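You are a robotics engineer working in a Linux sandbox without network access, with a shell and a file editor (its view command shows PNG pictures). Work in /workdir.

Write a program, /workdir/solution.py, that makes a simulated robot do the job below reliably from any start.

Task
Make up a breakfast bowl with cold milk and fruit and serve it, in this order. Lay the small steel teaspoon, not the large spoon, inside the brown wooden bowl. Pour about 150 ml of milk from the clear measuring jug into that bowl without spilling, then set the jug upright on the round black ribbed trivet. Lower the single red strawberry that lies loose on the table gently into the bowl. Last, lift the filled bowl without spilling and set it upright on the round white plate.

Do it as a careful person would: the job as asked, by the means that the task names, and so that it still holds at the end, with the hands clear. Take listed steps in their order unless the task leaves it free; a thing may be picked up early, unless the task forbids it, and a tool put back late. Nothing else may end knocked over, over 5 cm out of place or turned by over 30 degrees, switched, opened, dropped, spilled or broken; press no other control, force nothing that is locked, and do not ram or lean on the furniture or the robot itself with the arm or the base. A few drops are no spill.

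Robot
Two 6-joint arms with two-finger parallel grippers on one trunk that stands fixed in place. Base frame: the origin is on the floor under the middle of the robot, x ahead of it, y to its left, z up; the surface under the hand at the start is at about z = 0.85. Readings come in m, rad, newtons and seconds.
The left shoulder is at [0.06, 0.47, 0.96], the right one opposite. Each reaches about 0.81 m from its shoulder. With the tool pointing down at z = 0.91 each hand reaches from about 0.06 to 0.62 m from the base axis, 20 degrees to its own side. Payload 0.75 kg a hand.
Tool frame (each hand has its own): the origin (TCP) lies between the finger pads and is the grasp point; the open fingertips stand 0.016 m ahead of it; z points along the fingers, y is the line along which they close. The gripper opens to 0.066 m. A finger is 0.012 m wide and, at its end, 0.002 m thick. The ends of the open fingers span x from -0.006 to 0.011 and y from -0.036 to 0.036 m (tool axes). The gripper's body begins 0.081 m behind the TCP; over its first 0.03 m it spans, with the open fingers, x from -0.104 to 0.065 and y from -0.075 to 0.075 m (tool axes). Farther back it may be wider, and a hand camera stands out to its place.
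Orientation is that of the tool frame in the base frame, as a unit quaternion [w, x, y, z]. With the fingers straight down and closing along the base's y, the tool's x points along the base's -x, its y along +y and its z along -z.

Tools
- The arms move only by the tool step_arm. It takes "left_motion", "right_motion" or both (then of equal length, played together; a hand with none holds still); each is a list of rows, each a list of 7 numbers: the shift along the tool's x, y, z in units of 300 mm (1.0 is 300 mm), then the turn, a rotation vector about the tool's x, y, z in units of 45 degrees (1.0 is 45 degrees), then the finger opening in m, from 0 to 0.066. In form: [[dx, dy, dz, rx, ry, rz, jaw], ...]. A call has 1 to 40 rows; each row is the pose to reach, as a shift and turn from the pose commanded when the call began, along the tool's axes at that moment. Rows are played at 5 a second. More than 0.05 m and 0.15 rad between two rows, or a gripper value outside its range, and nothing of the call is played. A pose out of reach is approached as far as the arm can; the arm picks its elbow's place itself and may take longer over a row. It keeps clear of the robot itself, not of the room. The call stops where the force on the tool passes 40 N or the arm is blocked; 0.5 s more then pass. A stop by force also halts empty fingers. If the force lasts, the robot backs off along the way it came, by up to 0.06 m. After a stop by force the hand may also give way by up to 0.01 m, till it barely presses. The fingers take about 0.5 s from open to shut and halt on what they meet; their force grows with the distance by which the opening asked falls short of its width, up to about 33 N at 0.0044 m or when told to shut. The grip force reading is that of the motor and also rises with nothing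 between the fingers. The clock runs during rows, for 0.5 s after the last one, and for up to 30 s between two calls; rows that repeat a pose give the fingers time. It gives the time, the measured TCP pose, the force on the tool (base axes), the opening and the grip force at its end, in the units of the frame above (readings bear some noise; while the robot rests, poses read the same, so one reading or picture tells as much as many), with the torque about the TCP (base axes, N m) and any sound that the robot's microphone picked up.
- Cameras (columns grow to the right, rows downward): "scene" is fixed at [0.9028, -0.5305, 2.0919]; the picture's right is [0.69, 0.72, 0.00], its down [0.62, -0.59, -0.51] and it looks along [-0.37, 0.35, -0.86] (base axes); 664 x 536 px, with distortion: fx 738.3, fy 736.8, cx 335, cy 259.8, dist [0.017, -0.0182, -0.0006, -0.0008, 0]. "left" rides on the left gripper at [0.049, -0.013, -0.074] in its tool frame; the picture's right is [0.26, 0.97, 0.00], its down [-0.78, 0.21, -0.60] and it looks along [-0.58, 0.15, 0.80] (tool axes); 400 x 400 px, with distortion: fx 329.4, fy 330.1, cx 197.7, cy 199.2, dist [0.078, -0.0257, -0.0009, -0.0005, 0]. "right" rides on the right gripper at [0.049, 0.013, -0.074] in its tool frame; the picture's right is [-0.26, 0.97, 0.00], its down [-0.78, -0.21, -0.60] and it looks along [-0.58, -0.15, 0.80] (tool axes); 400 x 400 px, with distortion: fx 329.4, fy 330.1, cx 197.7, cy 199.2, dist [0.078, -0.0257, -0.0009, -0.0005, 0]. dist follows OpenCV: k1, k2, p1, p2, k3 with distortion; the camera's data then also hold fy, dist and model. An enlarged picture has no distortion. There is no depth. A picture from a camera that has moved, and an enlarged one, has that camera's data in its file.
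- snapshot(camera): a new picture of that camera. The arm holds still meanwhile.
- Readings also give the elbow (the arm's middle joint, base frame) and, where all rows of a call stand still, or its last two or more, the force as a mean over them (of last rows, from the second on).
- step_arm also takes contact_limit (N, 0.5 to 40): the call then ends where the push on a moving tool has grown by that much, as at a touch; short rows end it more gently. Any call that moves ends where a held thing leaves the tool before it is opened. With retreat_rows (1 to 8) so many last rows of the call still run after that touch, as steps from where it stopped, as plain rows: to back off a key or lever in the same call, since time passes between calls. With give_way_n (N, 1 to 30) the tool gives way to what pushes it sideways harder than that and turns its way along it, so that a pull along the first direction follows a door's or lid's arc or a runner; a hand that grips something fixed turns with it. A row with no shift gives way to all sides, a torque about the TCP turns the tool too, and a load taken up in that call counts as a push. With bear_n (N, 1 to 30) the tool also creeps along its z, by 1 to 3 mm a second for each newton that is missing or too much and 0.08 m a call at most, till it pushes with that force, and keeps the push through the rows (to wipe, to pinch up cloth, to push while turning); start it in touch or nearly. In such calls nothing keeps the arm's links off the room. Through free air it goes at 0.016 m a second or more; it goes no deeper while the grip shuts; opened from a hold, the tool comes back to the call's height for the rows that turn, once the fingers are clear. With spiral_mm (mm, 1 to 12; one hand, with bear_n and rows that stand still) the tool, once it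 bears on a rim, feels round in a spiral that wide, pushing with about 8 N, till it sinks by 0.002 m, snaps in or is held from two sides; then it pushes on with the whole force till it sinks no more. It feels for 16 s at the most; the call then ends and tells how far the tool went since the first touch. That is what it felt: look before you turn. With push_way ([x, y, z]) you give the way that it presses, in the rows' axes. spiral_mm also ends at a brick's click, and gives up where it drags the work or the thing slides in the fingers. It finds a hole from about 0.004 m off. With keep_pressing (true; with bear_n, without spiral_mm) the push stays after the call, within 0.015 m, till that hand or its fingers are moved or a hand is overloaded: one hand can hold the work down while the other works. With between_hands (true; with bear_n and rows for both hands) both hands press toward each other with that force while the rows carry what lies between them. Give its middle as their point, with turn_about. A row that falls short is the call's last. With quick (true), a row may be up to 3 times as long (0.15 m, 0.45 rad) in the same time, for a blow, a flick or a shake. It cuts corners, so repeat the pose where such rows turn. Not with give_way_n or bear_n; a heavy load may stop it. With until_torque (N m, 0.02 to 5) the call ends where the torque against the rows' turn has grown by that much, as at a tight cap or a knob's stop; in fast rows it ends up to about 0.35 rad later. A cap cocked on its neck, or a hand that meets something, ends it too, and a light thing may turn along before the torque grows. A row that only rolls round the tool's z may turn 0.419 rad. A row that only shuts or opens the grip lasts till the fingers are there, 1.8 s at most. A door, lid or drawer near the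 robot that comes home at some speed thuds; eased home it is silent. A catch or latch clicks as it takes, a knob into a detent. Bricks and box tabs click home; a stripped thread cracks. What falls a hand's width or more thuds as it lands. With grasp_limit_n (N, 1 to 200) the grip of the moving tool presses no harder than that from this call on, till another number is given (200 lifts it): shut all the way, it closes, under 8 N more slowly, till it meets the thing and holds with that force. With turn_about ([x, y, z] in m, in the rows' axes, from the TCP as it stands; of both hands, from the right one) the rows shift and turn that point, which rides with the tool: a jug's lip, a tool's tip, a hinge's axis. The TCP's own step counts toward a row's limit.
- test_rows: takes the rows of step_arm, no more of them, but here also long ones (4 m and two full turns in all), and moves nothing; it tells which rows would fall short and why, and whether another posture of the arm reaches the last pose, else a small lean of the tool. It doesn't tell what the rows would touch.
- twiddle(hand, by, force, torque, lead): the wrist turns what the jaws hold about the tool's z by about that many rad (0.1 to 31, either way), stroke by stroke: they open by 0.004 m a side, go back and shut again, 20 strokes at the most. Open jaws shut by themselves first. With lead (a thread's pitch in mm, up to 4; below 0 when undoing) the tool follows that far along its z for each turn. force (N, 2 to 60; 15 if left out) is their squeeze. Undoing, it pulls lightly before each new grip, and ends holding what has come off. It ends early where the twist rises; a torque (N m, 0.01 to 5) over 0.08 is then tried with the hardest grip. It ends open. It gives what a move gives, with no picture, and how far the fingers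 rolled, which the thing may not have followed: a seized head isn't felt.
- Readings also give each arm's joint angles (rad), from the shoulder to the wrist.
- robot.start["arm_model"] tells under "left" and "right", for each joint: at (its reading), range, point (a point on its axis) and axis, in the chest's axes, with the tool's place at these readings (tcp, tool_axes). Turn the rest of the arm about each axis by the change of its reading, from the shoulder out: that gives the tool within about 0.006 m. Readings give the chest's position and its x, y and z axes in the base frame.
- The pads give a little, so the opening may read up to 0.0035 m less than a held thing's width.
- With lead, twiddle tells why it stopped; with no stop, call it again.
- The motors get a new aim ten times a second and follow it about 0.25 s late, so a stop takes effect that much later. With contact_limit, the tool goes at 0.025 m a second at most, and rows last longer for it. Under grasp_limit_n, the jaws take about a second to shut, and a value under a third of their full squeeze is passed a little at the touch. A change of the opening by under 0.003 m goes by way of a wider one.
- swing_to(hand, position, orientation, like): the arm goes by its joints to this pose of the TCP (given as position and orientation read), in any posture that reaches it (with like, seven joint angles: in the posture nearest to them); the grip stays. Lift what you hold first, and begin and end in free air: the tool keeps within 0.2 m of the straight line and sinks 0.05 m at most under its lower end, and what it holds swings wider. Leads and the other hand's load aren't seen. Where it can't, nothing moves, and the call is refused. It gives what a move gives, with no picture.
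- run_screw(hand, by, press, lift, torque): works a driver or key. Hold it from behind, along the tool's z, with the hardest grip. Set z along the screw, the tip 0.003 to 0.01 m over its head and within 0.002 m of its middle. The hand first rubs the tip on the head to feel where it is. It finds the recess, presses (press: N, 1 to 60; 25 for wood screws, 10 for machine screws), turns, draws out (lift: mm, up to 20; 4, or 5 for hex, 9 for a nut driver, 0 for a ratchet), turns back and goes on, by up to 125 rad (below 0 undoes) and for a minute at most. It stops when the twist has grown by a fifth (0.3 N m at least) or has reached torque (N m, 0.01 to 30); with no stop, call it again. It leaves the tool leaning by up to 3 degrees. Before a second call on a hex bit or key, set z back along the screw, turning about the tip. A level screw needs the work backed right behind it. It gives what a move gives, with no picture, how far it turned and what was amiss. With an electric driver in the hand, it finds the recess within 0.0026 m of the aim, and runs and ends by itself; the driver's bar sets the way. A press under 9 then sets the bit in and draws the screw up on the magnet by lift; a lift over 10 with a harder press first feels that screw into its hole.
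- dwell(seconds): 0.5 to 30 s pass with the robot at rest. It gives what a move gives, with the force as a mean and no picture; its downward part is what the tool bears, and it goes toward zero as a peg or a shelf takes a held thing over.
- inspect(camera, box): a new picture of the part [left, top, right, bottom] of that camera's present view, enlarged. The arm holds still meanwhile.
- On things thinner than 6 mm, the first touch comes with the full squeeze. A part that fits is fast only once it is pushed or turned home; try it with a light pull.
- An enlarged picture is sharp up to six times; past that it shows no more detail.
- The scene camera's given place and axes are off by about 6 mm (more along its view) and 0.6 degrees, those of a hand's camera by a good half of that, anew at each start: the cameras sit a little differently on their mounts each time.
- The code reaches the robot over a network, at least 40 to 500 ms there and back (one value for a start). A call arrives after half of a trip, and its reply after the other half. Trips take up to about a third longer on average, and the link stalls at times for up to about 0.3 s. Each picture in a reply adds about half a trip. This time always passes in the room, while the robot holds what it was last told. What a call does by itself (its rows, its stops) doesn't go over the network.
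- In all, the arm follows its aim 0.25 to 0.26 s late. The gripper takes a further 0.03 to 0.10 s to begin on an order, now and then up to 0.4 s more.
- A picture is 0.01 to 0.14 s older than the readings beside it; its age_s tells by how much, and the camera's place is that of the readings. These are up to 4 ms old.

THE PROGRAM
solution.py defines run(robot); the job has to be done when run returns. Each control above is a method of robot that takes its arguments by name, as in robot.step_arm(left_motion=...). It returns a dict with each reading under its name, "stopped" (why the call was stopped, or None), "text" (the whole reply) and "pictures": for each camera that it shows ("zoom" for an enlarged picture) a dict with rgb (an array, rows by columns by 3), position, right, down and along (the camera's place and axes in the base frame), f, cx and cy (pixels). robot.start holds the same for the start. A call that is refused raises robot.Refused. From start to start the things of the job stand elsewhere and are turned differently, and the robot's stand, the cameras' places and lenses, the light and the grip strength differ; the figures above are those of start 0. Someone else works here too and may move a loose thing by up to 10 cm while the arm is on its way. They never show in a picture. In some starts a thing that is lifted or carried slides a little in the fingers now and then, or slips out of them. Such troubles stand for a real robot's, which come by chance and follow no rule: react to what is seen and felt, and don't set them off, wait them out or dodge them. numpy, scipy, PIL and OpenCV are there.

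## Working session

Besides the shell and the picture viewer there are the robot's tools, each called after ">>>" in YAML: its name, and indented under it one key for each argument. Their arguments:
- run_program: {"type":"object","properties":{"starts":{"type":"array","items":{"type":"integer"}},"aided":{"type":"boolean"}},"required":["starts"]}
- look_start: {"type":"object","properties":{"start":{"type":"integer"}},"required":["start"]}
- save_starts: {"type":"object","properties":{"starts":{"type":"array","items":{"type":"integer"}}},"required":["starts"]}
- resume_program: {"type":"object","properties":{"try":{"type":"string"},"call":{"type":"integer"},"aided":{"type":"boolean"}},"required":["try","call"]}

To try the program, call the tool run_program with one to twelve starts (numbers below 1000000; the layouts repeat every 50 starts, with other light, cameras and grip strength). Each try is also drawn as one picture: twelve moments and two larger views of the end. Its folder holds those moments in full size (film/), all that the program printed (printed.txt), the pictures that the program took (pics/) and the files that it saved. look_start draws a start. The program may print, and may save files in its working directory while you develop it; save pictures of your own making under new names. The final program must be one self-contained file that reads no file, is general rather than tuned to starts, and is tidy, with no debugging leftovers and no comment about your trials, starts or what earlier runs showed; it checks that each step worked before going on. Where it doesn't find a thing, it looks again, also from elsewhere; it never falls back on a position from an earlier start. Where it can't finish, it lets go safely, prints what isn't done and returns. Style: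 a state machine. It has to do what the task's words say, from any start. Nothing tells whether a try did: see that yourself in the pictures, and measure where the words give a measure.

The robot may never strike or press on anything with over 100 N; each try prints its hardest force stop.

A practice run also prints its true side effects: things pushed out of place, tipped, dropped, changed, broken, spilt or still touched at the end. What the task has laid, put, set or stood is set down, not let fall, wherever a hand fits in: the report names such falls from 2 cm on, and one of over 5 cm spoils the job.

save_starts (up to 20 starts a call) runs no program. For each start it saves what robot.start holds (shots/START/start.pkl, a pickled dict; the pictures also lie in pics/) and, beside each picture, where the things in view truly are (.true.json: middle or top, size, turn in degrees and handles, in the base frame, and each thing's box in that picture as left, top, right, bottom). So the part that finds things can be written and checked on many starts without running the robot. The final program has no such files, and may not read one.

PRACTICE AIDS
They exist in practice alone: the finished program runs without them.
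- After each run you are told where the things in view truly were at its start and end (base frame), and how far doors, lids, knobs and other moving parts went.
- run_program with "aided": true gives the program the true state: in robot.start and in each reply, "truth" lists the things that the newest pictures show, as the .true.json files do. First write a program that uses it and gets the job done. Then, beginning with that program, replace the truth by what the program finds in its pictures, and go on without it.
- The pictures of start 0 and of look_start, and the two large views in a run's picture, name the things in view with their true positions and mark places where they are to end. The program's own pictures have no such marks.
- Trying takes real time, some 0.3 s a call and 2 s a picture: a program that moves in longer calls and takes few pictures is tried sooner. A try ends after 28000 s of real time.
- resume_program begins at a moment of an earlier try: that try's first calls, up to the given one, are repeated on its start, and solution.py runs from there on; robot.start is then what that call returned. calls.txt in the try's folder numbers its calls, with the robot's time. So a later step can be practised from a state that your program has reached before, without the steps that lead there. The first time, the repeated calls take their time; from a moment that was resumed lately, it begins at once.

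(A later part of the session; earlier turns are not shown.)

```bash
cd /workdir; wc -l dev/src/*; cat dev/build.sh; cat dev/src/e_job.py
```

```text
  327 dev/src/a_base.py
  379 dev/src/b_things.py
  348 dev/src/c_arm.py
  185 dev/src/d_plan.py
  479 dev/src/e_job.py
   22 dev/src/z_dev.py
 1740 total
cd /workdir; if [ "$1" = final ]; then cat dev/src/[a-y]*.py | grep -v '#DEV' > solution.py; else cat dev/src/*.py > solution.py; fi; python3 -c "import ast;ast.parse(open('solution.py').read())"; python3 -m pyflakes solution.py 2>/dev/null; wc -l solution.py


# ---------------------------------------------------------------- the job

class State(Enum):
    SURVEY = "look over the counter"
    FETCH_BOWL = "pick up the bowl to move it within easy reach"
    PARK_BOWL = "set the bowl down within easy reach"
    CHECK_SPOON = "see where the teaspoon is"
    TAKE_SPOON = "pick up the teaspoon"
    LAY_SPOON = "lay the teaspoon in the bowl"
    CHECK_JUG = "see where the jug is"
    TAKE_JUG = "pick up the jug"
    POUR = "pour the milk"
    STAND_JUG = "set the jug on the trivet"
    CHECK_BERRY = "see where the strawberry is"
    TAKE_BERRY = "pick up the strawberry"
    LOWER_BERRY = "lower the strawberry into the bowl"
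    CHECK_BOWL = "see where the bowl is"
    TAKE_BOWL = "lift the bowl"
    SERVE = "set the bowl on the plate"
    DONE = "done"

    @property
    def is_check(self):
        return self.name.startswith("CHECK")


class Breakfast:
    """The state machine. Each state's method does its step and returns the next state.

    The work on a thing begins and ends in its CHECK state, which alone leads on to the next
    thing. After trouble, a state is tried again if the thing is still held; else its CHECK is.
    """

    PORTION = 150
    VISITS = 9
    CLEAR = 1.13  # A sighting that counts less than this calls for a look from elsewhere.

    def __init__(self, robot):
        self.robot = robot
        readings = dict(robot.start)
        self.arms = [Arm(robot, side, readings) for side in ("left", "right")]
        self.plate, self.trivet = bases = Plate(), Trivet()
        self.bowl, self.jug = Bowl(*bases), Jug(*bases)
        self.berry, self.spoon = Strawberry(*bases, self.bowl), Teaspoon(*bases, self.bowl)
        self.things = self.plate, self.trivet, self.bowl, self.jug, self.berry, self.spoon
        self.planner = Planner(self.arms, self.things)
        self.overview = View(robot.start["pictures"]["scene"])
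        self.checkpoint = State.SURVEY
        self.visits = Counter()
        self.missed_from = []
        self.poured = 0

    def run(self):
        state = State.SURVEY
        while state is not State.DONE:
            LOG('==', state.name, self.arm.readings['time'], 'cpu', _time.process_time(), 'wall', _time.time() - _t0)  #DEV
            self.visits[state] += 1
            if state.is_check:
                self.checkpoint = state
            if self.visits[state] > self.VISITS:
                return self.give_up(state)
            try:
                state = getattr(self, state.name.lower())()
            except (Trouble, self.robot.Refused) as trouble:
                print(f"While trying to {state.value}: {trouble}.")
                LOG('TROUBLE', trouble); self.zoom(origin(self.arm.tool), 0.2); LOG('   picture', len(_kept) - 1)  #DEV
                if not self.arm.load:
                    state = self.checkpoint
        print(f"Breakfast is served, with about {self.poured:.0f} ml of milk.")

    def give_up(self, state):
        """Sets down what is held, clears the hands and tells what is left to do."""
        for step in (self.put_back, self.let_go, self.clear):
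            try:
                step()
            except (Trouble, self.robot.Refused) as trouble:
                print(f"While giving up: {trouble}.")
        states = list(State)
        left = states[max(states.index(state), states.index(self.checkpoint)):-1]
        print("Not done: " + "; ".join(step.value for step in left if not step.is_check) + ".")

    # -- the states

    def survey(self):
        first = [(arm.mounted(self.robot.snapshot(camera=arm.side)["pictures"][arm.side]), arm.q, arm.read_tool)
                 for arm in self.arms]
        self.clear()
        tiles = table_grid([0.36, 0.72], [-0.34, 0, 0.36]).reshape(-1, 3)
        counter = CounterMap([self.zoom(place, 0.24) for place in tiles])
        for arm, sighting in zip(self.arms, first):
            arm.counter = counter
            arm.learn(*sighting)
        return State.CHECK_SPOON

    def fetch_bowl(self):
        return State.PARK_BOWL if self.take(self.bowl, self.spare_stage()) else self.checkpoint

    def park_bowl(self):
        self.set_down(self.bring(None, self.spare_stage)[-1])
        return self.checkpoint

    def check_spoon(self):
        self.clear()
        self.find(self.bowl, self.spoon)
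        return State.CHECK_JUG if self.spoon.was_set_on(self.bowl, 0.05) else State.TAKE_SPOON

    def take_spoon(self):
        return State.LAY_SPOON if self.take(self.spoon, self.spoon_stage()) else State.FETCH_BOWL

    def lay_spoon(self):
        self.lay_in_bowl(self.spoon_stage)
        return State.CHECK_SPOON

    def check_jug(self):
        self.clear()
        self.find(self.bowl, self.jug)
        return State.CHECK_BERRY if self.jug.was_set_on(self.trivet, 0.03) and not self.thirsty else State.TAKE_JUG

    def take_jug(self):
        self.find(self.trivet)
        stages = [self.pouring_stage()] * self.thirsty + [self.trivet_stage()]
        return State.POUR if self.take(self.jug, *stages) else State.FETCH_BOWL

    def pour(self):
        """Pours in doses while the idle hand's camera and the scene camera watch the level."""
        if not self.thirsty:
            return State.STAND_JUG
        frames = self.bring(self.bowl, self.pouring_stage, self.trivet_stage)
        spot = frames[0] @ inverse(tipped(0))
        try:
            self.look_from_above(self.idle_arm, self.bowl.place, shunned=self.planner.swept(self.arm, frames))
            self.tip(spot, 50, 0.09)
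            self.arm.move(spot @ tipped(50) @ self.arm.grip)
            angle = 50
            for limit in (73, 77, 81):
                if self.thirsty:
                    angle = self.dose(spot, angle, limit)
            self.tip(spot, 0, 0.09)
        except Trouble:
            if self.arm.load:
                self.tip(spot, 0, 0.12)
            raise
        finally:
            self.travel(self.idle_arm, self.idle_arm.parked)
        if self.thirsty:
            raise Trouble("too little milk came")
        return State.STAND_JUG

    def stand_jug(self):
        self.set_down(self.bring(self.trivet, self.trivet_stage)[-1])
        return State.CHECK_JUG

    def check_berry(self):
        self.clear()
        self.find(self.bowl, self.berry)
        return State.CHECK_BOWL if self.berry.was_set_on(self.bowl, 0.05) else State.TAKE_BERRY

    def take_berry(self):
        return State.LOWER_BERRY if self.take(self.berry, self.berry_stage()) else State.FETCH_BOWL

    def lower_berry(self):
        self.lay_in_bowl(self.berry_stage)
        return State.CHECK_BERRY

    def check_bowl(self):
        self.clear()
        self.find(self.bowl)
        return State.DONE if self.bowl.was_set_on(self.plate, 0.02) else State.TAKE_BOWL

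    def take_bowl(self):
        self.find(self.plate)
        return State.SERVE if self.take(self.bowl, self.plate_stage()) else State.FETCH_BOWL

    def serve(self):
        self.set_down(self.bring(self.plate, self.plate_stage)[-1])
        return State.CHECK_BOWL

    # -- where things are to go

    def spoon_stage(self):
        """Scoop on the bowl's floor and handle on its rim, not end on to the scene camera."""
        leaning = shift((0.0135, 0, 0.02)) @ turn(Y, rad(27))
        headings = ALL_ROUND[ALL_ROUND[:, :3, 0] @ heading(bearing(self.bowl.place - self.overview.eye)) < 0.8]
        frames = combine(shift(self.bowl.place), headings, leaning, turn(X, rad([0, -15, 15])))
        return descents(frames, 0.075), self.bowl

    def pouring_stage(self):
        return combine(shift(self.bowl.place), ALL_ROUND)[:, None] @ tipped(np.arange(0, 80, 13)), None

    def trivet_stage(self):
        return descents(self.jug.resting(shift(self.trivet.place) @ ALL_ROUND), 0.036), self.trivet

    def berry_stage(self):
        """Dipping into the milk, beside the spoon or just over its scoop."""
        places = [(-0.006, side * 0.02, 0.035) for side in (1, -1)] + [(0.01, side * 0.018, 0.037) for side in (1, -1)]
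        frames = combine(shift(self.bowl.place), turn(Z, bearing(self.spoon.frame[:3, 0])),
                         shift(places + [(0.008, 0, 0.04)]), ALL_ROUND[::2], turn(X, rad([0, -15, 15, -30, 30])),
                         shift((-0.005, 0, -0.015)))
        return descents(frames, 0.072), self.bowl

    def plate_stage(self):
        return descents(self.bowl.resting(shift(self.plate.place) @ ALL_ROUND), 0.035), self.plate

    def spare_place(self):
        """Where the bowl would have the most room about it, near the middle of both arms' reach."""
        middle = np.array([0.45, 0, TABLE])
        places = middle + offsets(0.015, 6)
        free = self.planner.distance(apply(shift(places), Bowl.HULL), self.arm, [self.bowl, *self.bowl.contents])
        return places[np.argmin(apart(places, middle) - 1.5 * np.minimum(free, 0.08) - 5 * np.minimum(free, 0.03))]

    def spare_stage(self):
        return descents(shift(self.spare_place()) @ ALL_ROUND, 0.035), None

    # -- seeing

    @property
    def idle_arm(self):
        return self.arms[self.arm is self.arms[0]]

    @property
    def clouds(self):
        return [cloud for arm in self.arms for cloud in arm.clouds()]

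    def zoom(self, place, radius=0.15):
        """An enlarged picture of the scene around that place."""
        middle, half = self.overview.project(place + 0.03 * Z), radius / self.overview.footprint(place)
        size = np.array(self.overview.rgb.shape[1::-1])
        box = np.r_[np.clip(middle - half, 0, size - 60), np.clip(middle + half, 60, size)]
        reply = self.robot.inspect(camera="scene", box=box.astype(int).tolist())
        KEEP('zoom', View(reply["pictures"]["zoom"]), reply, self.arm.carried if self.arm.load else None)  #DEV
        return View(reply["pictures"]["zoom"])

    def spot(self, thing, view, enlarge, best=1.0):
        """Seeks the thing where it was last, then all over the picture; returns what the best sighting counts."""
        def guesses():
            if thing.frame is not None:
                yield thing.frame
            yield from thing.candidates(view)
            yield from (base.frame for base in thing.bases[::-1] if base.frame is not None)

        found = None
        for guess in guesses():
            close = self.zoom(origin(guess)) if enlarge else view
            frame, sure = thing.fit(close, guess)
            if sure > 0.5 * thing.SURE and apart(origin(frame), origin(guess)) > 0.012:
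                frame, sure = thing.fit(close, frame)
            LOG('   fit', thing.name, 'scene' if enlarge else 'hand', sure, origin(frame), FMT(gap(guess, frame)), TRUE(thing, frame))  #DEV
            if sure * thing.weight(frame) > best:
                best, found = sure * thing.weight(frame), frame
            if best > (1.2 if enlarge else 1.4):
                break
        if found is not None:
            thing.put(found)
        return best

    def glance(self, *wanted):
        """Brings the things up to date from the scene camera; returns what each wanted one's sighting counts."""
        view, counts = View(self.robot.snapshot(camera="scene")["pictures"]["scene"]), {}
        for thing in self.things:
            if thing in (self.plate, self.trivet) and {self.bowl, self.jug} & set(thing.contents):
                continue
            if thing in wanted:
                counts[thing] = self.spot(thing, view, True)
            elif thing is not self.arm.load and not thing.lies_on(self.bowl):
                if thing.frame is None or thing.missing([view], self.clouds):
                    self.spot(thing, view, True)
        return counts

    def look_from_above(self, arm, place, like=None, shunned=None):
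        posture = self.planner.vantage(arm, place, arm.parked if like is None else like, shunned)
        if posture is not None:
            self.travel(arm, posture)
        return arm.look()

    def find(self, *wanted):
        """Finds these things, with the hand cameras where the scene camera does not show them clearly."""
        last = {thing: thing.frame for thing in wanted}
        for thing, best in self.glance(*wanted).items():
            places = [origin(frame) for frame in (thing.frame, last[thing]) if frame is not None]
            places += list(table_grid([0.33, 0.55], [-0.01, -0.26, 0.24]).reshape(-1, 3))
            while places and best < self.CLEAR:
                place = places.pop(0)
                arm = self.idle_arm if self.arm.load else self.arms[int(place[1] < 0)]
                best = self.spot(thing, self.look_from_above(arm, place), False, best)
                self.travel(arm, arm.parked)
            if best <= 1:
                raise Trouble(f"the {thing.name} is not to be seen")

    def gone(self, thing):
        """Whether the hand's and the scene camera show that the thing has left its place.

        Missing it twice from the same spot only means that it is hard to see from there.
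        """
        views = [self.arm.look(), self.zoom(thing.place)]
        spot = origin(self.arm.tool)
        LOG('   gone?', TRUE(thing, thing.frame))  #DEV
        thing.doubted = thing.missing(views, self.clouds) and all(norm(spot - old) > 0.006 for old in self.missed_from)
        if thing.doubted:
            self.missed_from.append(spot)
        return thing.doubted

    # -- pouring

    @property
    def thirsty(self):
        return bool(self.poured < self.PORTION - 13)

    def tip(self, spot, end, speed):
        """Tips the held jug over the bowl, on or back, to so many degrees."""
        for _ in range(4):
            start = np.degrees(np.arccos(min(self.arm.carried[2, 2], 1)))
            angles = np.linspace(start, end, 2 + int(abs(end - start) / 4))[1:]
            if self.arm.follow(spot @ tipped(angles) @ self.arm.grip, speed):
                return
        raise Trouble("the arm is held up")

    def dose(self, spot, angle, limit):
        """Tips the jug on step by step, and back while the last of the portion is still on its way."""
        self.measure_milk()
        enough = self.poured + 0.83 * (self.PORTION - self.poured)
        self.tip(spot, angle, 0.05)
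        while self.poured < enough and angle < limit:
            angle += np.interp(self.poured, [0, 15, 80, 110], [2.5, 1.8, 1.4, 0.8])
            self.tip(spot, angle, 0.05)
            self.measure_milk()
            LOG('   pour', angle, 'ml', self.poured, 't', self.arm.readings['time'], TRUE(self.jug, self.arm.carried))  #DEV
        self.tip(spot, 50, 0.15)
        self.arm.note(self.robot.dwell(seconds=3))
        self.measure_milk()
        LOG('   settled', self.poured)  #DEV
        return angle

    def measure_milk(self):
        """Reads the amount in the bowl off the milk's edge, seen by two cameras."""
        levels, scores = np.arange(0.009, 0.05, 0.0002), []
        for view in (self.zoom(self.bowl.place, 0.1), self.idle_arm.look()):
            frame, sure = self.bowl.fit(view, self.bowl.frame)
            if sure > 0.6 * self.bowl.SURE and apart(origin(frame), self.bowl.place) < 0.02:
                scores.append(self.bowl.milk_scores(view, origin(frame), levels))
                LOG('      milk', sure, FMT(gap(self.bowl.frame, frame)), scores[-1].max(), levels[scores[-1].argmax()])  #DEV
        if not scores:
            raise Trouble("the bowl is no longer under the spout")
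        if np.sum(scores, 0).max() > 0.2 + 0.05 * len(scores):
            self.poured = self.bowl.millilitres(levels[np.sum(scores, 0).argmax()])
            self.jug.fill(Jug.FULL - self.poured)

    # -- handling

    def travel(self, arm, goal):
        """Takes the empty hand to a posture, over whatever is in between."""
        for _ in range(4):
            if np.abs(arm.q - goal).max() < 0.08:
                return
            up, across, down = self.planner.transit(arm, goal)
            if np.abs(across[:, 4]).min() > 0.15:
                arm.play(np.r_[up, across, down])
            elif arm.play(up) and arm.swing(across[-1]):
                arm.play(down)
        raise Trouble("the arm is held up")

    def clear(self):
        """Backs the hands off along their fingers, takes them out of the way and opens them."""
        for arm in self.arms:
            if arm.jaw < OPEN:
                arm.back_off(arm.tool @ shift(Z, -APPROACH))
            self.travel(arm, arm.parked)
            if arm.jaw < OPEN:
                arm.set_jaw(OPEN)

    def take(self, thing, *stages):
        """Grips the thing to suit the stages to come and lifts it; False if the bowl should be moved first."""
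        if not self.arm.load:
            thing.retakes = max(thing.retakes - 1, 0)
            cost, arm, grip, posture = self.planner.take(thing, stages)
            if cost > TIGHT and self.visits[State.FETCH_BOWL] < 2 and apart(self.spare_place(), self.bowl.place) > 0.03:
                return False
            if arm is None:
                raise Trouble(f"there is no way to hold the {thing.name} that will do")
            LOG('   plan', cost, arm.side, 'lean', np.degrees(np.arccos(-grip[2, 2])), 'cam up', grip[2, 0], posture)  #DEV
            self.arm = arm
            if grip[2, 2] > -0.7:  # A hand that lies this flat sees too little counter to tell where it is.
                self.look_from_above(arm, thing.place, like=posture)
            self.travel(arm, arm.solve(thing.frame @ grip @ shift(Z, -APPROACH), np.sign(posture[4])))
            arm.look()
            arm.set_jaw(thing.JAWS[0])
            for short, within, speed in ((APPROACH - 0.01, 0.004, 0.08), (0.03, 0.002, 0.06), (0, 0.0015, 0.04)):
                arm.move(thing.frame @ grip @ shift(Z, -short), within, speed)
                if self.gone(thing):
                    raise Trouble(f"the {thing.name} is no longer where it was")
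            LOG('   at grasp', FMT(gap(thing.frame @ grip, arm.tool)))  #DEV
            arm.grasp(thing, grip)
        self.arm.move(shift(Z, LIFT) @ thing.frame @ self.arm.grip, 0.005, 0.04)
        self.zoom(thing.place); LOG('   lifted', TRUE(thing, self.arm.carried), self.arm.read('opening'))  #DEV
        return True

    def bring(self, target, *stages):
        """Carries the held thing to the start of the first stage, wherever its target now is."""
        arm, thing = self.arm, self.arm.load
        self.glance()
        stages = [stage() for stage in stages]
        cost, frames, way = self.planner.deliver(arm, thing, arm.grip, arm.q, arm.carried, stages)
        if not np.isfinite(cost):
            self.put_back()
            raise Trouble(f"the {thing.name} has to be held in another way")
        LOG('   carry', cost, 'height', (arm.kin.forward(way) @ inverse(arm.grip))[:, 2, 3].max() - TABLE + arm.error.at(arm.q)[2])  #DEV
        for part in np.split(way, [12, 22]):
            self.mind_hold()
            if not arm.play(part, thing.SPEED):
                raise Trouble("the arm is held up")
            LOG('   part', FMT(gap(arm.kin.forward(part[-1]), arm.read_tool)), 'bend', part[-1][2] - arm.kin.crook)  #DEV
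        arm.move(frames[0] @ arm.grip, 0.006, thing.SPEED, slack=0.02)
        self.mind_hold()
        self.zoom(origin(self.arm.carried)); LOG('   brought', TRUE(self.arm.load, self.arm.carried), self.arm.read('opening'))  #DEV
        if target and self.gone(target):
            before = target.place
            self.find(target)
            if apart(target.place, before) > 0.006:
                raise Trouble(f"the {target.name} has moved")
        return frames

    def mind_hold(self):
        """Looks whether a vessel has slid in the fingers, and if so brings it back up, level."""
        arm, meant = self.arm, self.arm.carried
        if isinstance(arm.load, Vessel):
            seen = arm.load.slid(self.zoom(origin(meant)), meant, origin(arm.tool))
            if seen is not None:
                arm.grip = inverse(seen) @ arm.tool
                arm.slide += meant[2, 3] - seen[2, 3]
                arm.move(meant @ arm.grip, 0.005, 0.04)
                raise Trouble(f"the {arm.load.name} slid in the fingers")

    def lay_in_bowl(self, stage):
        goal = self.bring(self.bowl, stage)[-1] @ self.arm.grip
        self.arm.move(shift(Z, 0.014) @ goal, 0.007, 0.05)
        self.arm.move(goal, 0.0035, 0.03)
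        self.let_go(rise=0.05)

    def set_down(self, frame):
        """Lowers the held thing to this frame, or until what is under it bears it, and lets go."""
        arm, unmet = self.arm, 0
        goal = frame @ arm.grip
        arm.move(shift(Z, 0.02) @ goal, 0.003, 0.04)
        for _ in range(16):
            height = origin(arm.tool)[2]
            arm.follow((shift(Z, height - 0.004 - goal[2, 3]) @ goal)[None], 0.03)
            unmet = max(0, unmet + 0.003 - height + origin(arm.tool)[2])
            LOG('      down', FMT(gap(goal, arm.tool)), unmet, arm.read('contact_force'))  #DEV
            above = origin(arm.tool)[2] - goal[2, 3]
            if above < -0.003 - 0.5 * arm.slide or unmet > 0.008 + 0.6 * max(above, 0):
                break
        self.zoom(origin(frame)); LOG('   set down', TRUE(arm.load, arm.carried))  #DEV
        self.let_go()

    def put_back(self):
        """Sets the held thing down where it was taken, or else where it is."""
        arm, thing = self.arm, self.arm.load
        if thing:
            way, cost = self.planner.carry(arm, thing, arm.grip, arm.q, arm.carried, shift(Z, LIFT) @ thing.frame)
            if np.isfinite(cost):
                arm.play(way, thing.SPEED)
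            self.set_down(thing.resting(arm.carried))

    def let_go(self, rise=0.0):
        if self.arm.load:
            _t, _tool = self.arm.load, self.arm.tool  #DEV
            self.arm.release(rise)
            self.zoom(_t.place); LOG('   opened', FMT(gap(_tool, self.arm.tool)), TRUE(_t, _tool @ inverse(self.arm.grip)))  #DEV


def run(robot):
    try:  #DEV
        Breakfast(robot).run()  #DEV
    finally:  #DEV
        DUMP()  #DEV
    return  #DEV
    Breakfast(robot).run()
```

```bash
cd /workdir; sed -n 395,440p runs/017_start128/log.txt | cut -c1-260
```

```text
   width 0.0312 5.3
      step right [ 0.32  -0.145  0.907] [-1.0 -1.4 -5.9 | -0.6 0.7 -0.2] [0.3, 0.0, -10.3]
      step right [ 0.32  -0.145  0.907] [-0.6 0.8 -0.1 | -0.1 0.1 -0.4] [1.0, 1.3, -9.2]
   lifted #138 true-est [-15 -3 0] yaw -3 tilt 21/0.1 0.0312
== LOWER_BERRY 409.8 cpu 73.2504 wall 989.8351
   present plate 536 share 1.0 ratio 2.8245
   present wooden bowl 536 share 1.0 ratio 2.5959
   present jug 536 share 1.0 ratio 2.1353
   carry 3.8214 height 0.1097
   part [-2.0 -0.2 4.4 | 0.5 0.1 -0.1] bend 1.6033
   part [-1.5 0.7 -1.2 | -0.1 0.4 0.6] bend 1.2051
   part [0.5 3.0 -2.2 | 0.2 0.4 -0.1] bend 0.5895
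   brought #139 true-est [-16 -1 2] yaw -11 tilt 23/30.3 0.0312
   right look 206 err [9.6 4.5 -4.6 | -2.8 -2.2 1.9] new [-0.4 -0.8 0.5 | 0.2 -0.1 -0.0] sd [1.7 1.6 1.7 | 0.1 0.1 0.1]
   gone? #141 true-est [-15 1 1] yaw -92 tilt 0/0.0
   present wooden bowl 400 share 0.475 ratio 2.1415
   present wooden bowl 536 share 0.7305 ratio 2.736
      step right [0.527 0.067 0.91 ] [3.4 1.3 0.7 | 0.6 -0.1 0.4] [12.3, 12.6, 11.7]
      step right [0.527 0.067 0.896] [1.6 2.3 11.8 | 1.1 -1.1 0.1] [-3.2, -3.2, 13.3]
      step right [0.527 0.067 0.896] [1.2 2.3 11.5 | 0.9 -0.9 -0.0] [-2.9, -2.1, 17.4]
      step right [0.527 0.067 0.896] [1.0 2.1 10.9 | 0.8 -0.5 0.2] [8.6, 9.4, 24.1]
      step right [0.527 0.067 0.896] [1.7 1.2 10.6 | 0.7 -0.6 0.0] [11.9, 12.7, 29.1]
STOP stopped in row 1 (right hand): the force on the tool passed its limit at 40 N (the readings are from after the stop); the commanded pose is now the measured one [] [10.4, 11.4, 2.3]
      step right [0.528 0.068 0.957] [0.5 -0.7 -16.4 | -1.3 1.2 -0.3] [5.6, 6.3, -7.1]
   opened [0.5 -0.7 33.6 | -1.3 1.2 -0.3] #142 true-est [-36 14 -28] yaw 21 tilt 144/30.4
== CHECK_BERRY 429.8 cpu 74.0744 wall 1038.3049
      step right [0.505 0.025 0.991] [0.5 -0.3 6.5 | 0.8 -0.3 -0.2] [19.1, 19.7, 1.2]
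   present plate 536 share 1.0 ratio 2.84
   fit wooden bowl scene 0.7061 [0.543 0.07  0.85 ] [3.6 -2.0 0.0 | 0.0 0.0 0.0] #143 true-est [-15 2 1] yaw -98 tilt 0/0.0
   present jug 536 share 1.0 ratio 2.1409
   fit strawberry scene 0.5055 [0.508 0.09  0.86 ] [-22.0 12.7 2.8 | 0.0 0.0 -77.7] #144 true-est [-15 -3 -2] yaw 97 tilt 145/0.0
== CHECK_BOWL 445.7 cpu 75.0603 wall 1060.6785
   present plate 536 share 1.0 ratio 2.8394
   fit wooden bowl scene 0.7067 [0.543 0.071 0.85 ] [-0.3 0.3 0.0 | 0.0 0.0 0.0] #145 true-est [-15 1 1] yaw -98 tilt 0/0.0
   present jug 536 share 1.0 ratio 2.1396
== TAKE_BOWL 445.7 cpu 75.1643 wall 1065.0791
   fit plate scene 0.8606 [ 0.523 -0.246  0.85 ] [0.0 0.0 0.0 | 0.0 0.0 0.0] #146 true-est [-11 -3 0] yaw 164 tilt 0/0.0
   present wooden bowl 536 share 1.0 ratio 2.5641
   present jug 536 share 1.0 ratio 2.1396
   plan 0.9736 right lean 37.9748 cam up 0.5727 [ 0.853  0.584  1.185 -0.292  0.76  -2.189]
   right look 133 err [12.0 4.8 1.7 | -2.9 -2.5 2.2] new [-0.6 0.0 1.9 | 0.1 -0.8 0.4] sd [1.9 1.4 2.1 | 0.6 1.0 0.2]
      step right [ 0.519 -0.018  0.952] [-0.4 -0.5 -3.0 | -0.6 0.2 -0.1] [-9.7, -11.4, -1.7]
   right look 62 err [2.1 3.2 17.9 | -3.0 -8.8 1.9] new [-10.6 -1.5 17.9 | 0.1 -6.9 0.0] sd [3.1 2.8 3.0 | 1.3 0.8 0.5]
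   gone? #149 true-est [-15 1 1] yaw -98 tilt 0/0.0
   present wooden bowl 400 share 0.325 ratio 2.2594
   present wooden bowl 536 share 0.95 ratio 2.4125
```

```bash
cd /workdir; cat dev/src/c_arm.py
```

```text
# ---------------------------------------------------------------- arms

class Kinematics:
    """Waist, shoulder, elbow and a roll-pitch-roll wrist; all angles right-handed."""

    def __init__(self, model, chest):
        self.used = [i for i, (low, high) in enumerate(model["range"]) if high > low]
        mirror = np.sign(model["axis"][0][2])
        self.sign = np.array([mirror, 1, 1, mirror, 1, mirror])
        self.limits = np.sort(np.array(model["range"])[self.used] * self.sign[:, None], 1)
        shoulder, elbow, wrist = np.array(model["point"])[self.used][[1, 2, 4]]
        self.shoulder = shoulder + chest
        self.upper = np.linalg.norm(elbow - shoulder)
        self.fore = np.linalg.norm(wrist - elbow)
        self.hand = np.linalg.norm(model["tcp"] - wrist)
        self.crook = np.arccos((elbow - shoulder)[2] / self.upper) - model["at"][1]

    def angles(self, reading):
        return np.array(reading)[self.used] * self.sign

    def reading(self, q):
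        reading = np.zeros(7)
        reading[self.used] = q * self.sign
        return reading.tolist()

    def chain(self, q):
        """The tool's pose, and a point on and the axis of each joint."""
        q = np.moveaxis(q, -1, 0)
        waist = shift(self.shoulder) @ turn(Z, q[0])
        elbow = waist @ turn(Y, q[1] + self.crook) @ shift(Z, self.upper)
        wrist = elbow @ turn(Y, q[2] - self.crook) @ shift(Z, self.fore) @ turn(Z, q[3])
        tool = wrist @ turn(Y, q[4]) @ turn(Z, q[5]) @ shift(Z, self.hand)
        frames = np.stack([waist, waist, elbow, wrist, wrist, tool @ shift(Z, -self.hand)], -3)
        return tool, origin(frames), np.einsum("...jab,jb->...ja", frames[..., :3, :3], [Z, Y, Y, Z, Y, Z])

    def forward(self, q):
        return self.chain(q)[0]

    def reach(self, wrist):
        """The first three angles that bring the wrist to this point, or as near as can be."""
        wrist = wrist - self.shoulder
        cos = ((wrist ** 2).sum(-1) - self.upper ** 2 - self.fore ** 2) / (2 * self.upper * self.fore)
        bend = np.arccos(np.clip(cos, -1, 1))
        lean = np.arctan2(apart(wrist, 0), wrist[..., 2])
        lean -= np.arctan2(self.fore * np.sin(bend), self.upper + self.fore * np.cos(bend))
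        return [bearing(wrist), lean - self.crook, bend + self.crook]

    def solve(self, tool, branch):
        """The posture for this pose whose wrist is pitched to the side given by branch, 1 or -1."""
        arm = self.reach(apply(tool, -self.hand * Z))
        m = np.swapaxes(turn(Z, arm[0]) @ turn(Y, arm[1] + arm[2]), -1, -2) @ tool
        wrist = [bearing(branch * m[..., 2]), branch * np.arccos(np.clip(m[..., 2, 2], -1, 1)),
                 bearing(branch * m[..., 2, :2] * (-1, 1))]
        return np.stack(arm + wrist, -1)

    def raised(self, q, heights):
        """Postures like q with the wrist higher by each of these heights."""
        wrist = self.chain(q)[1][-1] - self.shoulder
        higher = wrist + np.outer(heights, Z)
        higher[:, :2] *= np.minimum(np.sqrt(np.maximum(max(norm(wrist), 0.56) ** 2 - higher[:, 2:] ** 2, 0.01))
                                    / apart(wrist, 0), 1)
        return np.c_[np.stack(self.reach(higher + self.shoulder), 1), np.tile(q[3:], (len(higher), 1))]

    def room(self, path):
        """The least angle along a path to a joint's end, a straight elbow or a straight wrist."""
        ends = np.minimum(path - self.limits[:, 0], self.limits[:, 1] - path).min(-1)
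        room = np.min([ends, (path[..., 2] - self.crook) / 2 - 0.1, np.abs(path[..., 4]) - 0.15], 0).min(-1)
        return np.where(np.abs(np.diff(path, axis=-2)).max((-1, -2), initial=0) < 1.2, room, -1)


class PoseError:
    """How far the tool truly lies from its reading, learnt from the poses that were seen.

    A Gaussian process whose main part is linear in the offsets and the sag of the joints and
    in the misplacement of the arm's foot, of the tool and of the scene camera.
    """

    SPREAD = np.repeat([0.03, 0.008, 0.015, 0.003, 0.0007, 0.005, 0.01], [6, 6, 3, 3, 3, 3, 3])
    LOCAL = np.repeat([0.002, 0.008], 3)
    NOISE = np.repeat([0.0004, 0.002], 3)

    def __init__(self, kinematics):
        self.kinematics = kinematics
        self.seen = []

    def basis(self, q):
        tool, points, axes = self.kinematics.chain(q)
        levers, frame = origin(tool)[..., None, :] - points, np.swapaxes(tool[..., :3, :3], -1, -2)
        zero = np.zeros_like(frame)
        eye, swept = zero + np.eye(3), np.cross(axes, levers)
        load = np.cross(axes, apply(tool, np.array([[-0.01, 0, -0.11]])) - points)[..., 2]
        sag = np.tanh(load / [1, 0.4, 0.3, 0.04, 0.04, 0.005])[..., None]
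        twists = np.block([[swept, axes], [swept * sag, axes * sag], [eye * (1, 1, 0.1), zero],
                           [np.cross(eye, levers[..., :1, :]), eye], [frame, zero], [zero, frame],
                           [eye * (origin(tool) - TABLE * Z)[..., None, :], zero]])
        return np.swapaxes(twists, -1, -2) * self.SPREAD

    def kinship(self, q):
        return np.exp(-0.5 * (((self.postures - q[..., None, :]) / [0.4, 0.3, 0.4, 0.6, 0.5, 0.8]) ** 2).sum(-1))

    def add(self, q, twist, covariance):
        self.seen.append((q, self.basis(q), twist, covariance + np.diag(self.NOISE ** 2)))
        self.postures = np.array([seen[0] for seen in self.seen])
        basis = np.concatenate([seen[1] for seen in self.seen])
        kernel = basis @ basis.T + np.kron(self.kinship(self.postures), np.diag(self.LOCAL ** 2))
        for i, seen in enumerate(self.seen):
            kernel[6 * i:6 * i + 6, 6 * i:6 * i + 6] += seen[3]
        weights = np.linalg.solve(kernel, np.concatenate([seen[2] for seen in self.seen]))
        self.linear, self.local = basis.T @ weights, weights.reshape(-1, 6) * self.LOCAL ** 2

    def at(self, q):
        return self.basis(q) @ self.linear + self.kinship(q) @ self.local if self.seen else np.zeros(6)


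# The three edges that outline a fingertip in the hand camera; y counts from the pad outward.
FINGER_EDGES = np.array([[[14.7, 15.5, -14.0], [8.6, 3.25, 15.4]],
                         [[8.6, 0.05, 15.4], [-0.7, 0.05, 15.4]],
                         [[-0.7, 0.05, 15.4], [-14.7, 3.9, -24.0]]]) / 1000


def fit_camera_mount(view, opening):
    """How far the camera sits off its given place, from a view posed in the tool's frame."""
    along = np.linspace(0.12, 0.88, 10)[:, None]
    finger = FINGER_EDGES[:, :1] * (1 - along) + FINGER_EDGES[:, 1:] * along + (0, opening / 2, 0)
    points = np.r_[finger, finger * (1, -1, 1)]
    uv = view.project(points)
    normals = unit(uv[:, -1:] - uv[:, :1])[..., ::-1] * (-1, 1) * np.repeat([1, -1], 3)[:, None, None]
    points, normals = points.reshape(-1, 3), np.repeat(normals[:, 0], len(along), 0)
    trials = np.mgrid[-12:13:1.5, -12:13:1.5, -18:19:3].reshape(3, -1).T / 1000 @ view.pose[:3, :3].T
    uv = view.project(points - trials[:, None])
    contrast = pixels(view.dark, uv - 4 * normals) - pixels(view.dark, uv + 4 * normals)
    offset = trials[np.argmax(np.clip(np.nan_to_num(contrast), -0.3, 0.3).mean(1))]
    for reach in (10, 5, 4):
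        steps = np.arange(-reach, reach + 0.1, 0.33)
        uv = view.project(points - offset)
        at, drop = steepest_drop(pixels(view.dark, uv[:, None] + normals[:, None] * steps[:, None]), steps)
        fit = least_squares(lambda x: (((view.project(points - x) - uv) * normals).sum(1) - at) * (drop > 0.04),
                            offset, loss="soft_l1", x_scale=1e-3)
        offset = fit.x
    return offset, np.mean((drop > 0.04) & (np.abs(fit.fun) < 1))


class Arm:
    """One arm with its hand camera. Poses are true ones; the readings are corrected for."""

    FRICTION = np.array([0.003, 0.012, 0.004, 0.003, 0.003, 0.003])
    FINGER = np.array([(4, 2, 16)] + [(x, y, z) for half, y, z in ((10, 8, 0), (17, 16, -20), (30, 24, -55))
                                      for x in (-half, half)]) / 1000
    BODY = np.array([(x, y, z) for x in (-38, 33) for y in (-75, -38, 0, 38, 75) for z in (-78, -100)]
                    + [(x, y, z) for x, z in ((-113, -113), (-100, -96), (-70, -137), (62, -83), (50, -68))
                       for y in (-25, 25)]) / 1000

    def __init__(self, robot, side, readings):
        self.robot, self.side, self.readings = robot, side, readings
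        self.kin = Kinematics(robot.start["arm_model"][side], np.array(robot.start["chest position"]))
        self.error = PoseError(self.kin)
        self.parked = np.array([0.7 * np.sign(self.kin.shoulder[1]), -0.3, 1.6, 0, 1.7, 0])
        self.counter = None
        self.mounts = []
        self.jaw = OPEN
        self.strain = np.zeros(6)
        self.load = self.grip = None
        self.slide = 0

    def read(self, name):
        return self.readings[f"{self.side}_{name}"]

    @property
    def q(self):
        return self.kin.angles(self.read("joint angles"))

    @property
    def read_tool(self):
        return pose(Rotation.from_quat(np.roll(self.read("orientation"), -1)).as_matrix(), self.read("position"))

    @property
    def tool(self):
        return nudge(self.read_tool, self.error.at(self.q))

    @property
    def carried(self):
        """The frame of the thing in the hand; grip is the tool's pose in that frame."""
        return self.tool @ inverse(self.grip)

    def hand(self, jaw):
        """Points on the hand, in the tool's frame."""
        finger = self.FINGER + jaw / 2 * Y
        return np.r_[finger, finger * (1, -1, 1), self.BODY]

    def clouds(self):
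        """Points about each part of the arm, and about its load."""
        hand, count = apply(self.tool, self.hand(self.read("opening"))), len(self.FINGER)
        clouds = np.split(hand, [count, 2 * count])
        joints = np.r_[self.kin.chain(self.q)[1][1:4], [apply(self.tool, -0.13 * Z)]]
        for link in zip(joints, joints[1:]):
            clouds.append(np.concatenate([end + side * np.eye(3) for end in link for side in (0.045, -0.045)]))
        return clouds + ([apply(self.carried, self.load.HULL)] if self.load else [])

    # -- seeing

    def mounted(self, data):
        """The picture, posed in the tool's frame."""
        view = View(data)
        view = view.placed(inverse(self.read_tool) @ view.pose)
        if len(self.mounts) < 5 and self.read("opening") > 0.06:
            offset, support = fit_camera_mount(view, self.read("opening"))
            if support > 0.6:
                self.mounts.append(offset)
        return view.placed(shift(np.median(self.mounts or [np.zeros(3)], 0)) @ view.pose)

    def look(self):
        """A new picture of the hand camera, which also tells where the hand is."""
        reply = self.robot.snapshot(camera=self.side)
        view = self.mounted(reply["pictures"][self.side])
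        self.learn(view, self.q, self.read_tool)
        KEEP(self.side, view.placed(self.tool @ view.pose), reply, self.tool)  #DEV
        return view.placed(self.tool @ view.pose)

    def learn(self, view, q, read_tool):
        """Locates a hand camera's view on the counter and notes how far the reading was off."""
        guess = nudge(read_tool, self.error.at(q))
        found = self.counter.locate(view.placed(guess @ view.pose), 30 if self.error.seen else 70)
        if not found:
            LOG('  ', self.side, 'look: no match')  #DEV
            return
        camera, rays, points = found
        tool = camera @ inverse(view.pose)
        errors = [sighting_error(nudge(tool, step) @ view.pose, rays, points) for step in 1e-5 * np.eye(7, 6)]
        slopes = (np.array(errors[:6]) - errors[6]) / 1e-5
        patches = len(np.unique(np.round(points / 0.04), axis=0))
        covariance = inverse(slopes @ slopes.T) * 2 * len(points) / patches * (1 + (80 / len(points)) ** 4)
        covariance[:3, :3] += np.eye(3) * (0.006 * norm(points.mean(0) - origin(tool))) ** 2
        self.error.add(q, gap(read_tool, tool), covariance)
        LOG('  ', self.side, 'look', len(points), 'err', FMT(gap(read_tool, tool)), 'new', FMT(gap(guess, tool)), 'sd', FMT(np.sqrt(np.diag(covariance))))  #DEV

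    # -- moving

    def solve(self, tools, branch=None):
        """The postures that truly bring the tool to these poses."""
        branch = branch or np.sign(self.q[4])
        q = self.kin.solve(tools, branch)
        for _ in range(2):
            q = self.kin.solve(nudge(tools, -self.error.at(q)), branch)
        return q

    def note(self, reply):
        """Takes over the readings of a reply; False if the call was stopped."""
        self.readings.update(reply)
        if reply["stopped"] or 'sound' in reply['text']: LOG('STOP', reply["stopped"], [l for l in reply['text'].split('\n') if 'sound' in l], self.read('contact_force'))  #DEV
        if reply["stopped"]:
            self.strain = np.zeros(6)
        if self.load and self.read("opening") < self.load.WIDTH[0]:
            raise Trouble(f"the {self.unload(slipped=True).name} slipped out of the fingers")
        return not reply["stopped"]

    def command(self, rows, **options):
        motion = [[*map(float, row), self.jaw] for row in rows]
        return self.note(self.robot.step_arm(**{f"{self.side}_motion": motion}, **options))

    def play(self, path, speed=0.25):
        """Runs through the postures, easing in and out, each joint led by its friction."""
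        path = np.r_[[self.q], path]
        tools = self.kin.forward(path)
        steps = gap(tools[:-1], tools[1:])
        cost = np.max([norm(steps[:, :3], axis=1), 0.35 * norm(steps[:, 3:], axis=1),
                       0.15 * np.abs(np.diff(path, axis=0)).max(1)], 0)
        least = np.maximum(norm(steps[:, :3], axis=1) / 0.16, norm(steps[:, 3:], axis=1) / 0.48)
        clock = np.r_[0, np.cumsum(np.maximum(cost / speed, least) + 1e-9)]
        phase = np.linspace(0, 1, int(clock[-1] * 5) + 4)
        times = clock[-1] * phase ** 2 * (3 - 2 * phase)
        path = np.stack([np.interp(times, clock, joint) for joint in path.T], 1)
        strains = [self.strain]
        for step in np.diff(path, axis=0):
            strains.append(np.clip(strains[-1] + 3 * step, -self.FRICTION, self.FRICTION))
        aims = self.kin.forward(path + strains - self.strain)
        for first in range(0, len(aims) - 1, 40):
            rows = gap(np.eye(4), inverse(aims[first]) @ aims[first + 1:first + 41])
            if not self.command(rows / np.repeat([0.3, np.pi / 4], 3)):
                return False
        self.strain = np.clip(strains[-1] + path[-1] - self.q, -self.FRICTION, self.FRICTION)
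        return True

    def follow(self, tools, speed=0.1):
        """Through these poses; False if it was stopped."""
        path = self.solve(tools)
        if self.kin.room(path) < -0.09:
            raise Trouble("a pose is out of reach")
        done = self.play(path, speed)
        if VERBOSE: LOG('      step', self.side, tools[-1][:3, 3], FMT(gap(tools[-1], self.tool)), self.read('contact_force'))  #DEV
        return done

    def miss(self, goal):
        twist = gap(self.tool, goal)
        return max(norm(twist[:3]), 0.1 * norm(twist[3:]))

    def move(self, goal, within=0.004, speed=0.1, slack=0.008):
        """Straight to the goal, correcting until the tool is there."""
        pushed = 0
        while self.miss(goal) > within and pushed < 0.04:
            self.follow(line(self.tool, goal), speed)
            pushed += max(self.miss(goal), 0.006)
        if self.miss(goal) > within + slack:
            raise Trouble("the arm is held up")

    def swing(self, q):
        """By the joints to the posture q."""
        tool = self.kin.forward(q)
        self.strain = np.zeros(6)
        return self.note(self.robot.swing_to(
            hand=self.side, position=origin(tool).tolist(), like=self.kin.reading(q),
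            orientation=np.roll(Rotation.from_matrix(tool[:3, :3]).as_quat(), 1).tolist()))

    def set_jaw(self, opening, force=200):
        self.jaw, self.load = opening, None
        self.command(np.zeros((5 if opening else 10, 6)), grasp_limit_n=force)
        return self.read("opening")

    def back_off(self, goal):
        """Straight toward the goal, as far as that is in reach."""
        tools = line(self.tool, goal)
        tools = tools[np.logical_and.accumulate(self.kin.room(self.solve(tools)[:, None]) > -0.09)]
        if len(tools):
            self.follow(tools, 0.06)

    def grasp(self, thing, grip):
        """Shuts the fingers, which centre the thing between them."""
        width = self.set_jaw(0, thing.FORCE)
        LOG('   width', width, self.read('finger_force'))  #DEV
        if not thing.WIDTH[0] < width < thing.WIDTH[1]:
            self.set_jaw(thing.JAWS[0])
            thing.doubted = True
            raise Trouble(f"the fingers did not close on the {thing.name}")
        reached = inverse(thing.frame) @ self.tool
        self.load, self.grip, self.slide = thing, reached @ shift(Y, origin(inverse(reached) @ grip)[1]), 0

    def unload(self, slipped=False):
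        """Notes that the thing has left the hand and come to rest under it."""
        thing, self.load = self.load, None
        thing.put(thing.resting(self.carried))
        thing.retakes = 3 if slipped and origin(self.carried)[2] - thing.place[2] > 0.025 else 0
        return thing

    def release(self, rise):
        """Opens the fingers and takes them off the thing: up by so much, or else a little way back."""
        goal = shift(Z, rise) @ self.tool if rise else self.tool @ shift(Z, -0.02)
        self.set_jaw(self.unload().JAWS[1])
        self.back_off(goal)
```

```bash
cd /workdir; cat dev/src/d_plan.py
```

```text
# ---------------------------------------------------------------- planning

APPROACH = 0.07
LIFT = 0.035
TIGHT = 10  # The cost of a way that may brush something.
ALL_ROUND = turn(Z, rad(np.arange(0, 360, 15)))


def descents(frames, height):
    """For each frame, the way down onto it from that height."""
    return shift(Z, np.linspace(height, 0, 3)) @ frames[:, None]


def tipped(degrees):
    """The jug's frame when tipped so far, in a frame at the bowl whose x points toward the jug."""
    back = np.interp(degrees, [0, 30, 45, 60], [0.095, 0.05, 0.03, 0.02])
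    high = np.interp(degrees, [0, 15, 30, 45, 60], [0.183, 0.173, 0.153, 0.126, 0.1])
    return shift(X, back) @ shift(Z, high) @ turn(Y, -rad(degrees)) @ shift(-Jug.LIP)


def segment_distance(points, start, end):
    along, points = (end - start)[..., None, :], points - start[..., None, :]
    share = np.clip((points * along).sum(-1) / (along ** 2).sum(-1), 0, 1)
    return norm(points - share[..., None] * along, axis=-1)


class Planner:
    """Chooses grips, postures and ways that are in reach and keep clear of the other things.

    A stage is a stack of alternatives, each a short run of frames for the held thing.
    """

    def __init__(self, arms, things):
        self.arms, self.things = arms, things
        self.tried = []

    @staticmethod
    def limbs(tool, joints):
        """Points along the forearm and the back of the hand."""
        elbow, wrist, palm = joints[..., 2, :], joints[..., 3, :], apply(tool, -0.13 * Z)
        return np.concatenate([np.linspace(elbow, wrist, 7, axis=-2), np.linspace(wrist, palm, 3, axis=-2)], -2)

    def points(self, arm, q):
        tool, joints, _ = arm.kin.chain(q)
        return np.concatenate([apply(tool, arm.hand(OPEN)), self.limbs(tool, joints)], -2)

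    def swept(self, arm, frames):
        """Points that the arm and its load pass while that goes through these frames."""
        return np.vstack([*self.points(arm, arm.solve(frames @ arm.grip)), *apply(frames, arm.load.HULL)])

    def distance(self, points, arm, skip):
        """From the nearest of the points to anything but this arm and the things in skip."""
        other = self.arms[arm is self.arms[0]]
        tool, joints, _ = other.kin.chain(other.q)
        posts = [thing.posts for thing in self.things if thing.frame is not None and thing not in skip]
        posts.append([(*point + 0.04 * Z, 0, 0.06) for point in self.limbs(tool, joints)[::2]])
        posts.append([(*apply(tool, -0.07 * Z) + 0.08 * Z, 0, 0.12), (*arm.kin.shoulder + 0.03 * Z, 0, 0.085)])
        least = np.inf
        for *top, inner, outer in np.concatenate(posts):
            radius, above = apart(points, top), points[..., 2] - top[2]
            beside = np.maximum(radius - outer, inner - radius) if inner else radius - outer
            outside = np.hypot(np.maximum(beside, 0), np.maximum(above, 0))
            least = np.minimum(least, outside + np.minimum(np.maximum(beside, above), 0))
        return least.min(-1)

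    def clearance(self, arm, q, thing=None, grip=None, support=None):
        """The free space in each posture, about a hand that is empty, at a thing or gripping it."""
        tool, joints, _ = arm.kin.chain(q)
        tool = nudge(tool, arm.error.at(q))
        jaw = OPEN if thing is None else thing.JAWS[grip is not None]
        hand, limbs = apply(tool, arm.hand(jaw)), self.limbs(tool, joints)
        lowest = (hand[..., -len(arm.BODY):, 2] if thing else hand[..., 2]).min(-1)
        moving = [thing] if grip is None else [thing, *thing.contents]
        gaps = [self.distance(hand, arm, moving), self.distance(limbs, arm, moving) - 0.035,
                lowest - TABLE, limbs[..., 2].min(-1) - TABLE - 0.04]
        if grip is not None:
            load = apply(tool @ inverse(grip), thing.HULL)
            gaps.append(self.distance(load, arm, [*moving, support, *(support.contents if support else [])]))
            hand = np.concatenate([hand, load], -2)
        for link in (1, 2):
            gaps.append(segment_distance(hand, joints[..., link, :], joints[..., link + 1, :]).min(-1) - 0.035)
        return np.min(gaps, 0)

    def rate(self, arm, tools, branch, *held):
        """The postures for these runs of poses and how awkward each run is; infinite if impossible."""
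        paths, cost = arm.kin.solve(tools, branch), np.full(len(tools), np.inf)
        hopeful = arm.kin.room(paths) > -0.101
        hopeful &= norm(apply(tools, -arm.kin.hand * Z) - arm.kin.shoulder, axis=-1).max(1) < 0.62
        if hopeful.any():
            paths[hopeful] = arm.solve(tools[hopeful], branch)
            room, free = arm.kin.room(paths[hopeful]), self.clearance(arm, paths[hopeful], *held).min(1)
            awkward = np.maximum(1 - room / 0.25, 0) ** 2 + 3 * np.maximum(1 - free / 0.025, 0) ** 2
            awkward += 6 * np.maximum(0.9 + arm.kin.crook - paths[hopeful, :, 2].min(1), 0) ** 2
            cost[hopeful] = np.where((room > 0) & (free > -0.005), awkward + TIGHT * (free < 0.002), np.inf)
        return paths, cost

    def carry(self, arm, thing, grip, q, start, end):
        """Postures that take a thing from one frame to another, level and low where that can be."""
        spin = gap(start, end)[5]
        share = np.linspace(0, 1, 25)
        aside = np.cross(Z, unit(origin(end) - origin(start)))
        ways = [(6 * rise + abs(bulge) + 0.03 * abs(yaw), rise, bulge, yaw)
                for rise in (0, 0.02, 0.06, 0.1)
                for bulge in (0, 0.04, -0.04, 0.09, -0.09, 0.15, -0.15)
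                for yaw in (spin, spin - np.copysign(2 * np.pi, spin))]
        runs = []
        for _, rise, bulge, yaw in ways:
            rest = gap(start, turn(Z, -yaw) @ end)[3:]
            places = np.linspace(origin(start), origin(end), 25) + np.outer(np.sin(np.pi * share), bulge * aside)
            places[:, 2] = places[:, 2].max() + rise
            across = shift(places) @ turn(Z, share * yaw) @ turn(rest, share) @ pose(start[:3, :3])
            runs.append(np.r_[shift(origin(across[0]) - origin(start), share[3::5]) @ start, across,
                              shift(origin(across[-1]) - origin(end), share[20::-5]) @ end])
        paths, cost = self.rate(arm, np.array(runs) @ grip, np.sign(q[4]), thing, grip)
        cost += [3 * way[0] for way in ways]
        return paths[np.argmin(cost)], cost.min()

    def deliver(self, arm, thing, grip, q, start, stages):
        """The cost of all the (stage, support) to come, the first one's frames and the way there."""
        if not stages:
            return 0, None, None
        stage, support = stages[0]
        paths, cost = self.rate(arm, stage @ grip, np.sign(q[4]), thing, grip, support)
        cost += 0.05 * np.abs(paths[:, 0] - q).sum(1)
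        best = (np.inf, None, None)
        for i in np.argsort(cost)[:10]:
            if cost[i] + 0.3 * len(stages) >= best[0]:
                break
            way, effort = self.carry(arm, thing, grip, q, start, stage[i, 0])
            if cost[i] + effort < best[0]:
                effort += self.deliver(arm, thing, grip, paths[i, 0], stage[i, 0], stages[1:])[0]
            best = min(best, (cost[i] + effort, stage[i], way), key=lambda plan: plan[0])
        return best

    def take(self, thing, stages):
        """The arm, grip and posture to start from that best serve all the (stage, support) to come."""
        grips, frame = thing.GRIPS, thing.frame
        lifted = shift(Z, LIFT) @ frame
        tools = np.stack([frame @ grips @ shift(Z, -APPROACH), frame @ grips, lifted @ grips], 1)
        worn = np.array([max(sum(np.array_equal(grip, tried) for tried in self.tried) - 1, 0) for grip in grips])
        choices = []
        for arm in self.arms:
            for branch in (1, -1):
                paths, cost = self.rate(arm, tools, branch, thing)
                cost += 1 + grips[:, 2, 2] + 0.5 * worn
                for i in np.flatnonzero(np.isfinite(cost)):
                    hope, q = cost[i], paths[i, -1]
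                    for stage, support in stages:
                        postures, costs = self.rate(arm, stage @ grips[i], branch, thing, grips[i], support)
                        costs += 0.05 * np.abs(postures[:, 0] - q).sum(1)
                        hope, q = hope + costs.min(), postures[np.argmin(costs), 0]
                    choices.append((hope, cost[i], arm, grips[i], paths[i]))
        best = (np.inf, None, None, None)
        for count, (hope, cost, arm, grip, path) in enumerate(sorted(choices, key=lambda choice: choice[0])):
            if hope + 0.2 >= best[0] or count > (5 if np.isfinite(best[0]) else 20):
                break
            cost += self.deliver(arm, thing, grip, path[-1], lifted, stages)[0]
            best = min(best, (cost, arm, grip, path[0]), key=lambda plan: plan[0])
        self.tried.append(best[2])
        return best

    def transit(self, arm, goal):
        """Postures up, across and down that take the empty hand to the posture goal."""
        needed = min(0.04, self.clearance(arm, np.array([arm.q, goal])).min() - 0.004)
        ways = []
        for height in np.arange(0.95, 1.41, 0.05):
            up, down = (arm.kin.raised(q, np.linspace(0, max(height - arm.kin.chain(q)[1][-1, 2], 0), 8))
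                        for q in (arm.q, goal))
            way = up, np.linspace(up[-1], down[-1], 40), down[::-1]
            free = [self.clearance(arm, part) for part in way]
            spare = min(np.concatenate(free).min() - needed, free[1][4:-4].min() - 0.04)
            ways.append((min(spare, 0) - 0.01 * height, way))
        return max(ways, key=lambda way: way[0])[1]

    def vantage(self, arm, target, like, shunned):
        """A posture like the given one whose camera looks at the target, away from the shunned points."""
        above = turn(Y, rad(201)) @ shift([(0.08, 0, -0.24), (0.1, 0, -0.3)])
        tools = combine(shift(target), ALL_ROUND[::2], turn(Y, rad([15, 30, 42])), ALL_ROUND[::2], above)
        paths, cost = self.rate(arm, tools[:, None], np.sign(like[4]))
        cost += 0.06 * np.abs(paths[:, 0] - like)[:, 3:].sum(1) + apart(apply(tools, -0.07 * Z), target)
        if shunned is not None:
            cost += 20 * np.maximum(0.12 - KDTree(shunned).query(self.points(arm, paths[:, 0]))[0].min(1), 0)
        return paths[np.argmin(cost), 0] if np.isfinite(cost.min()) else None
```

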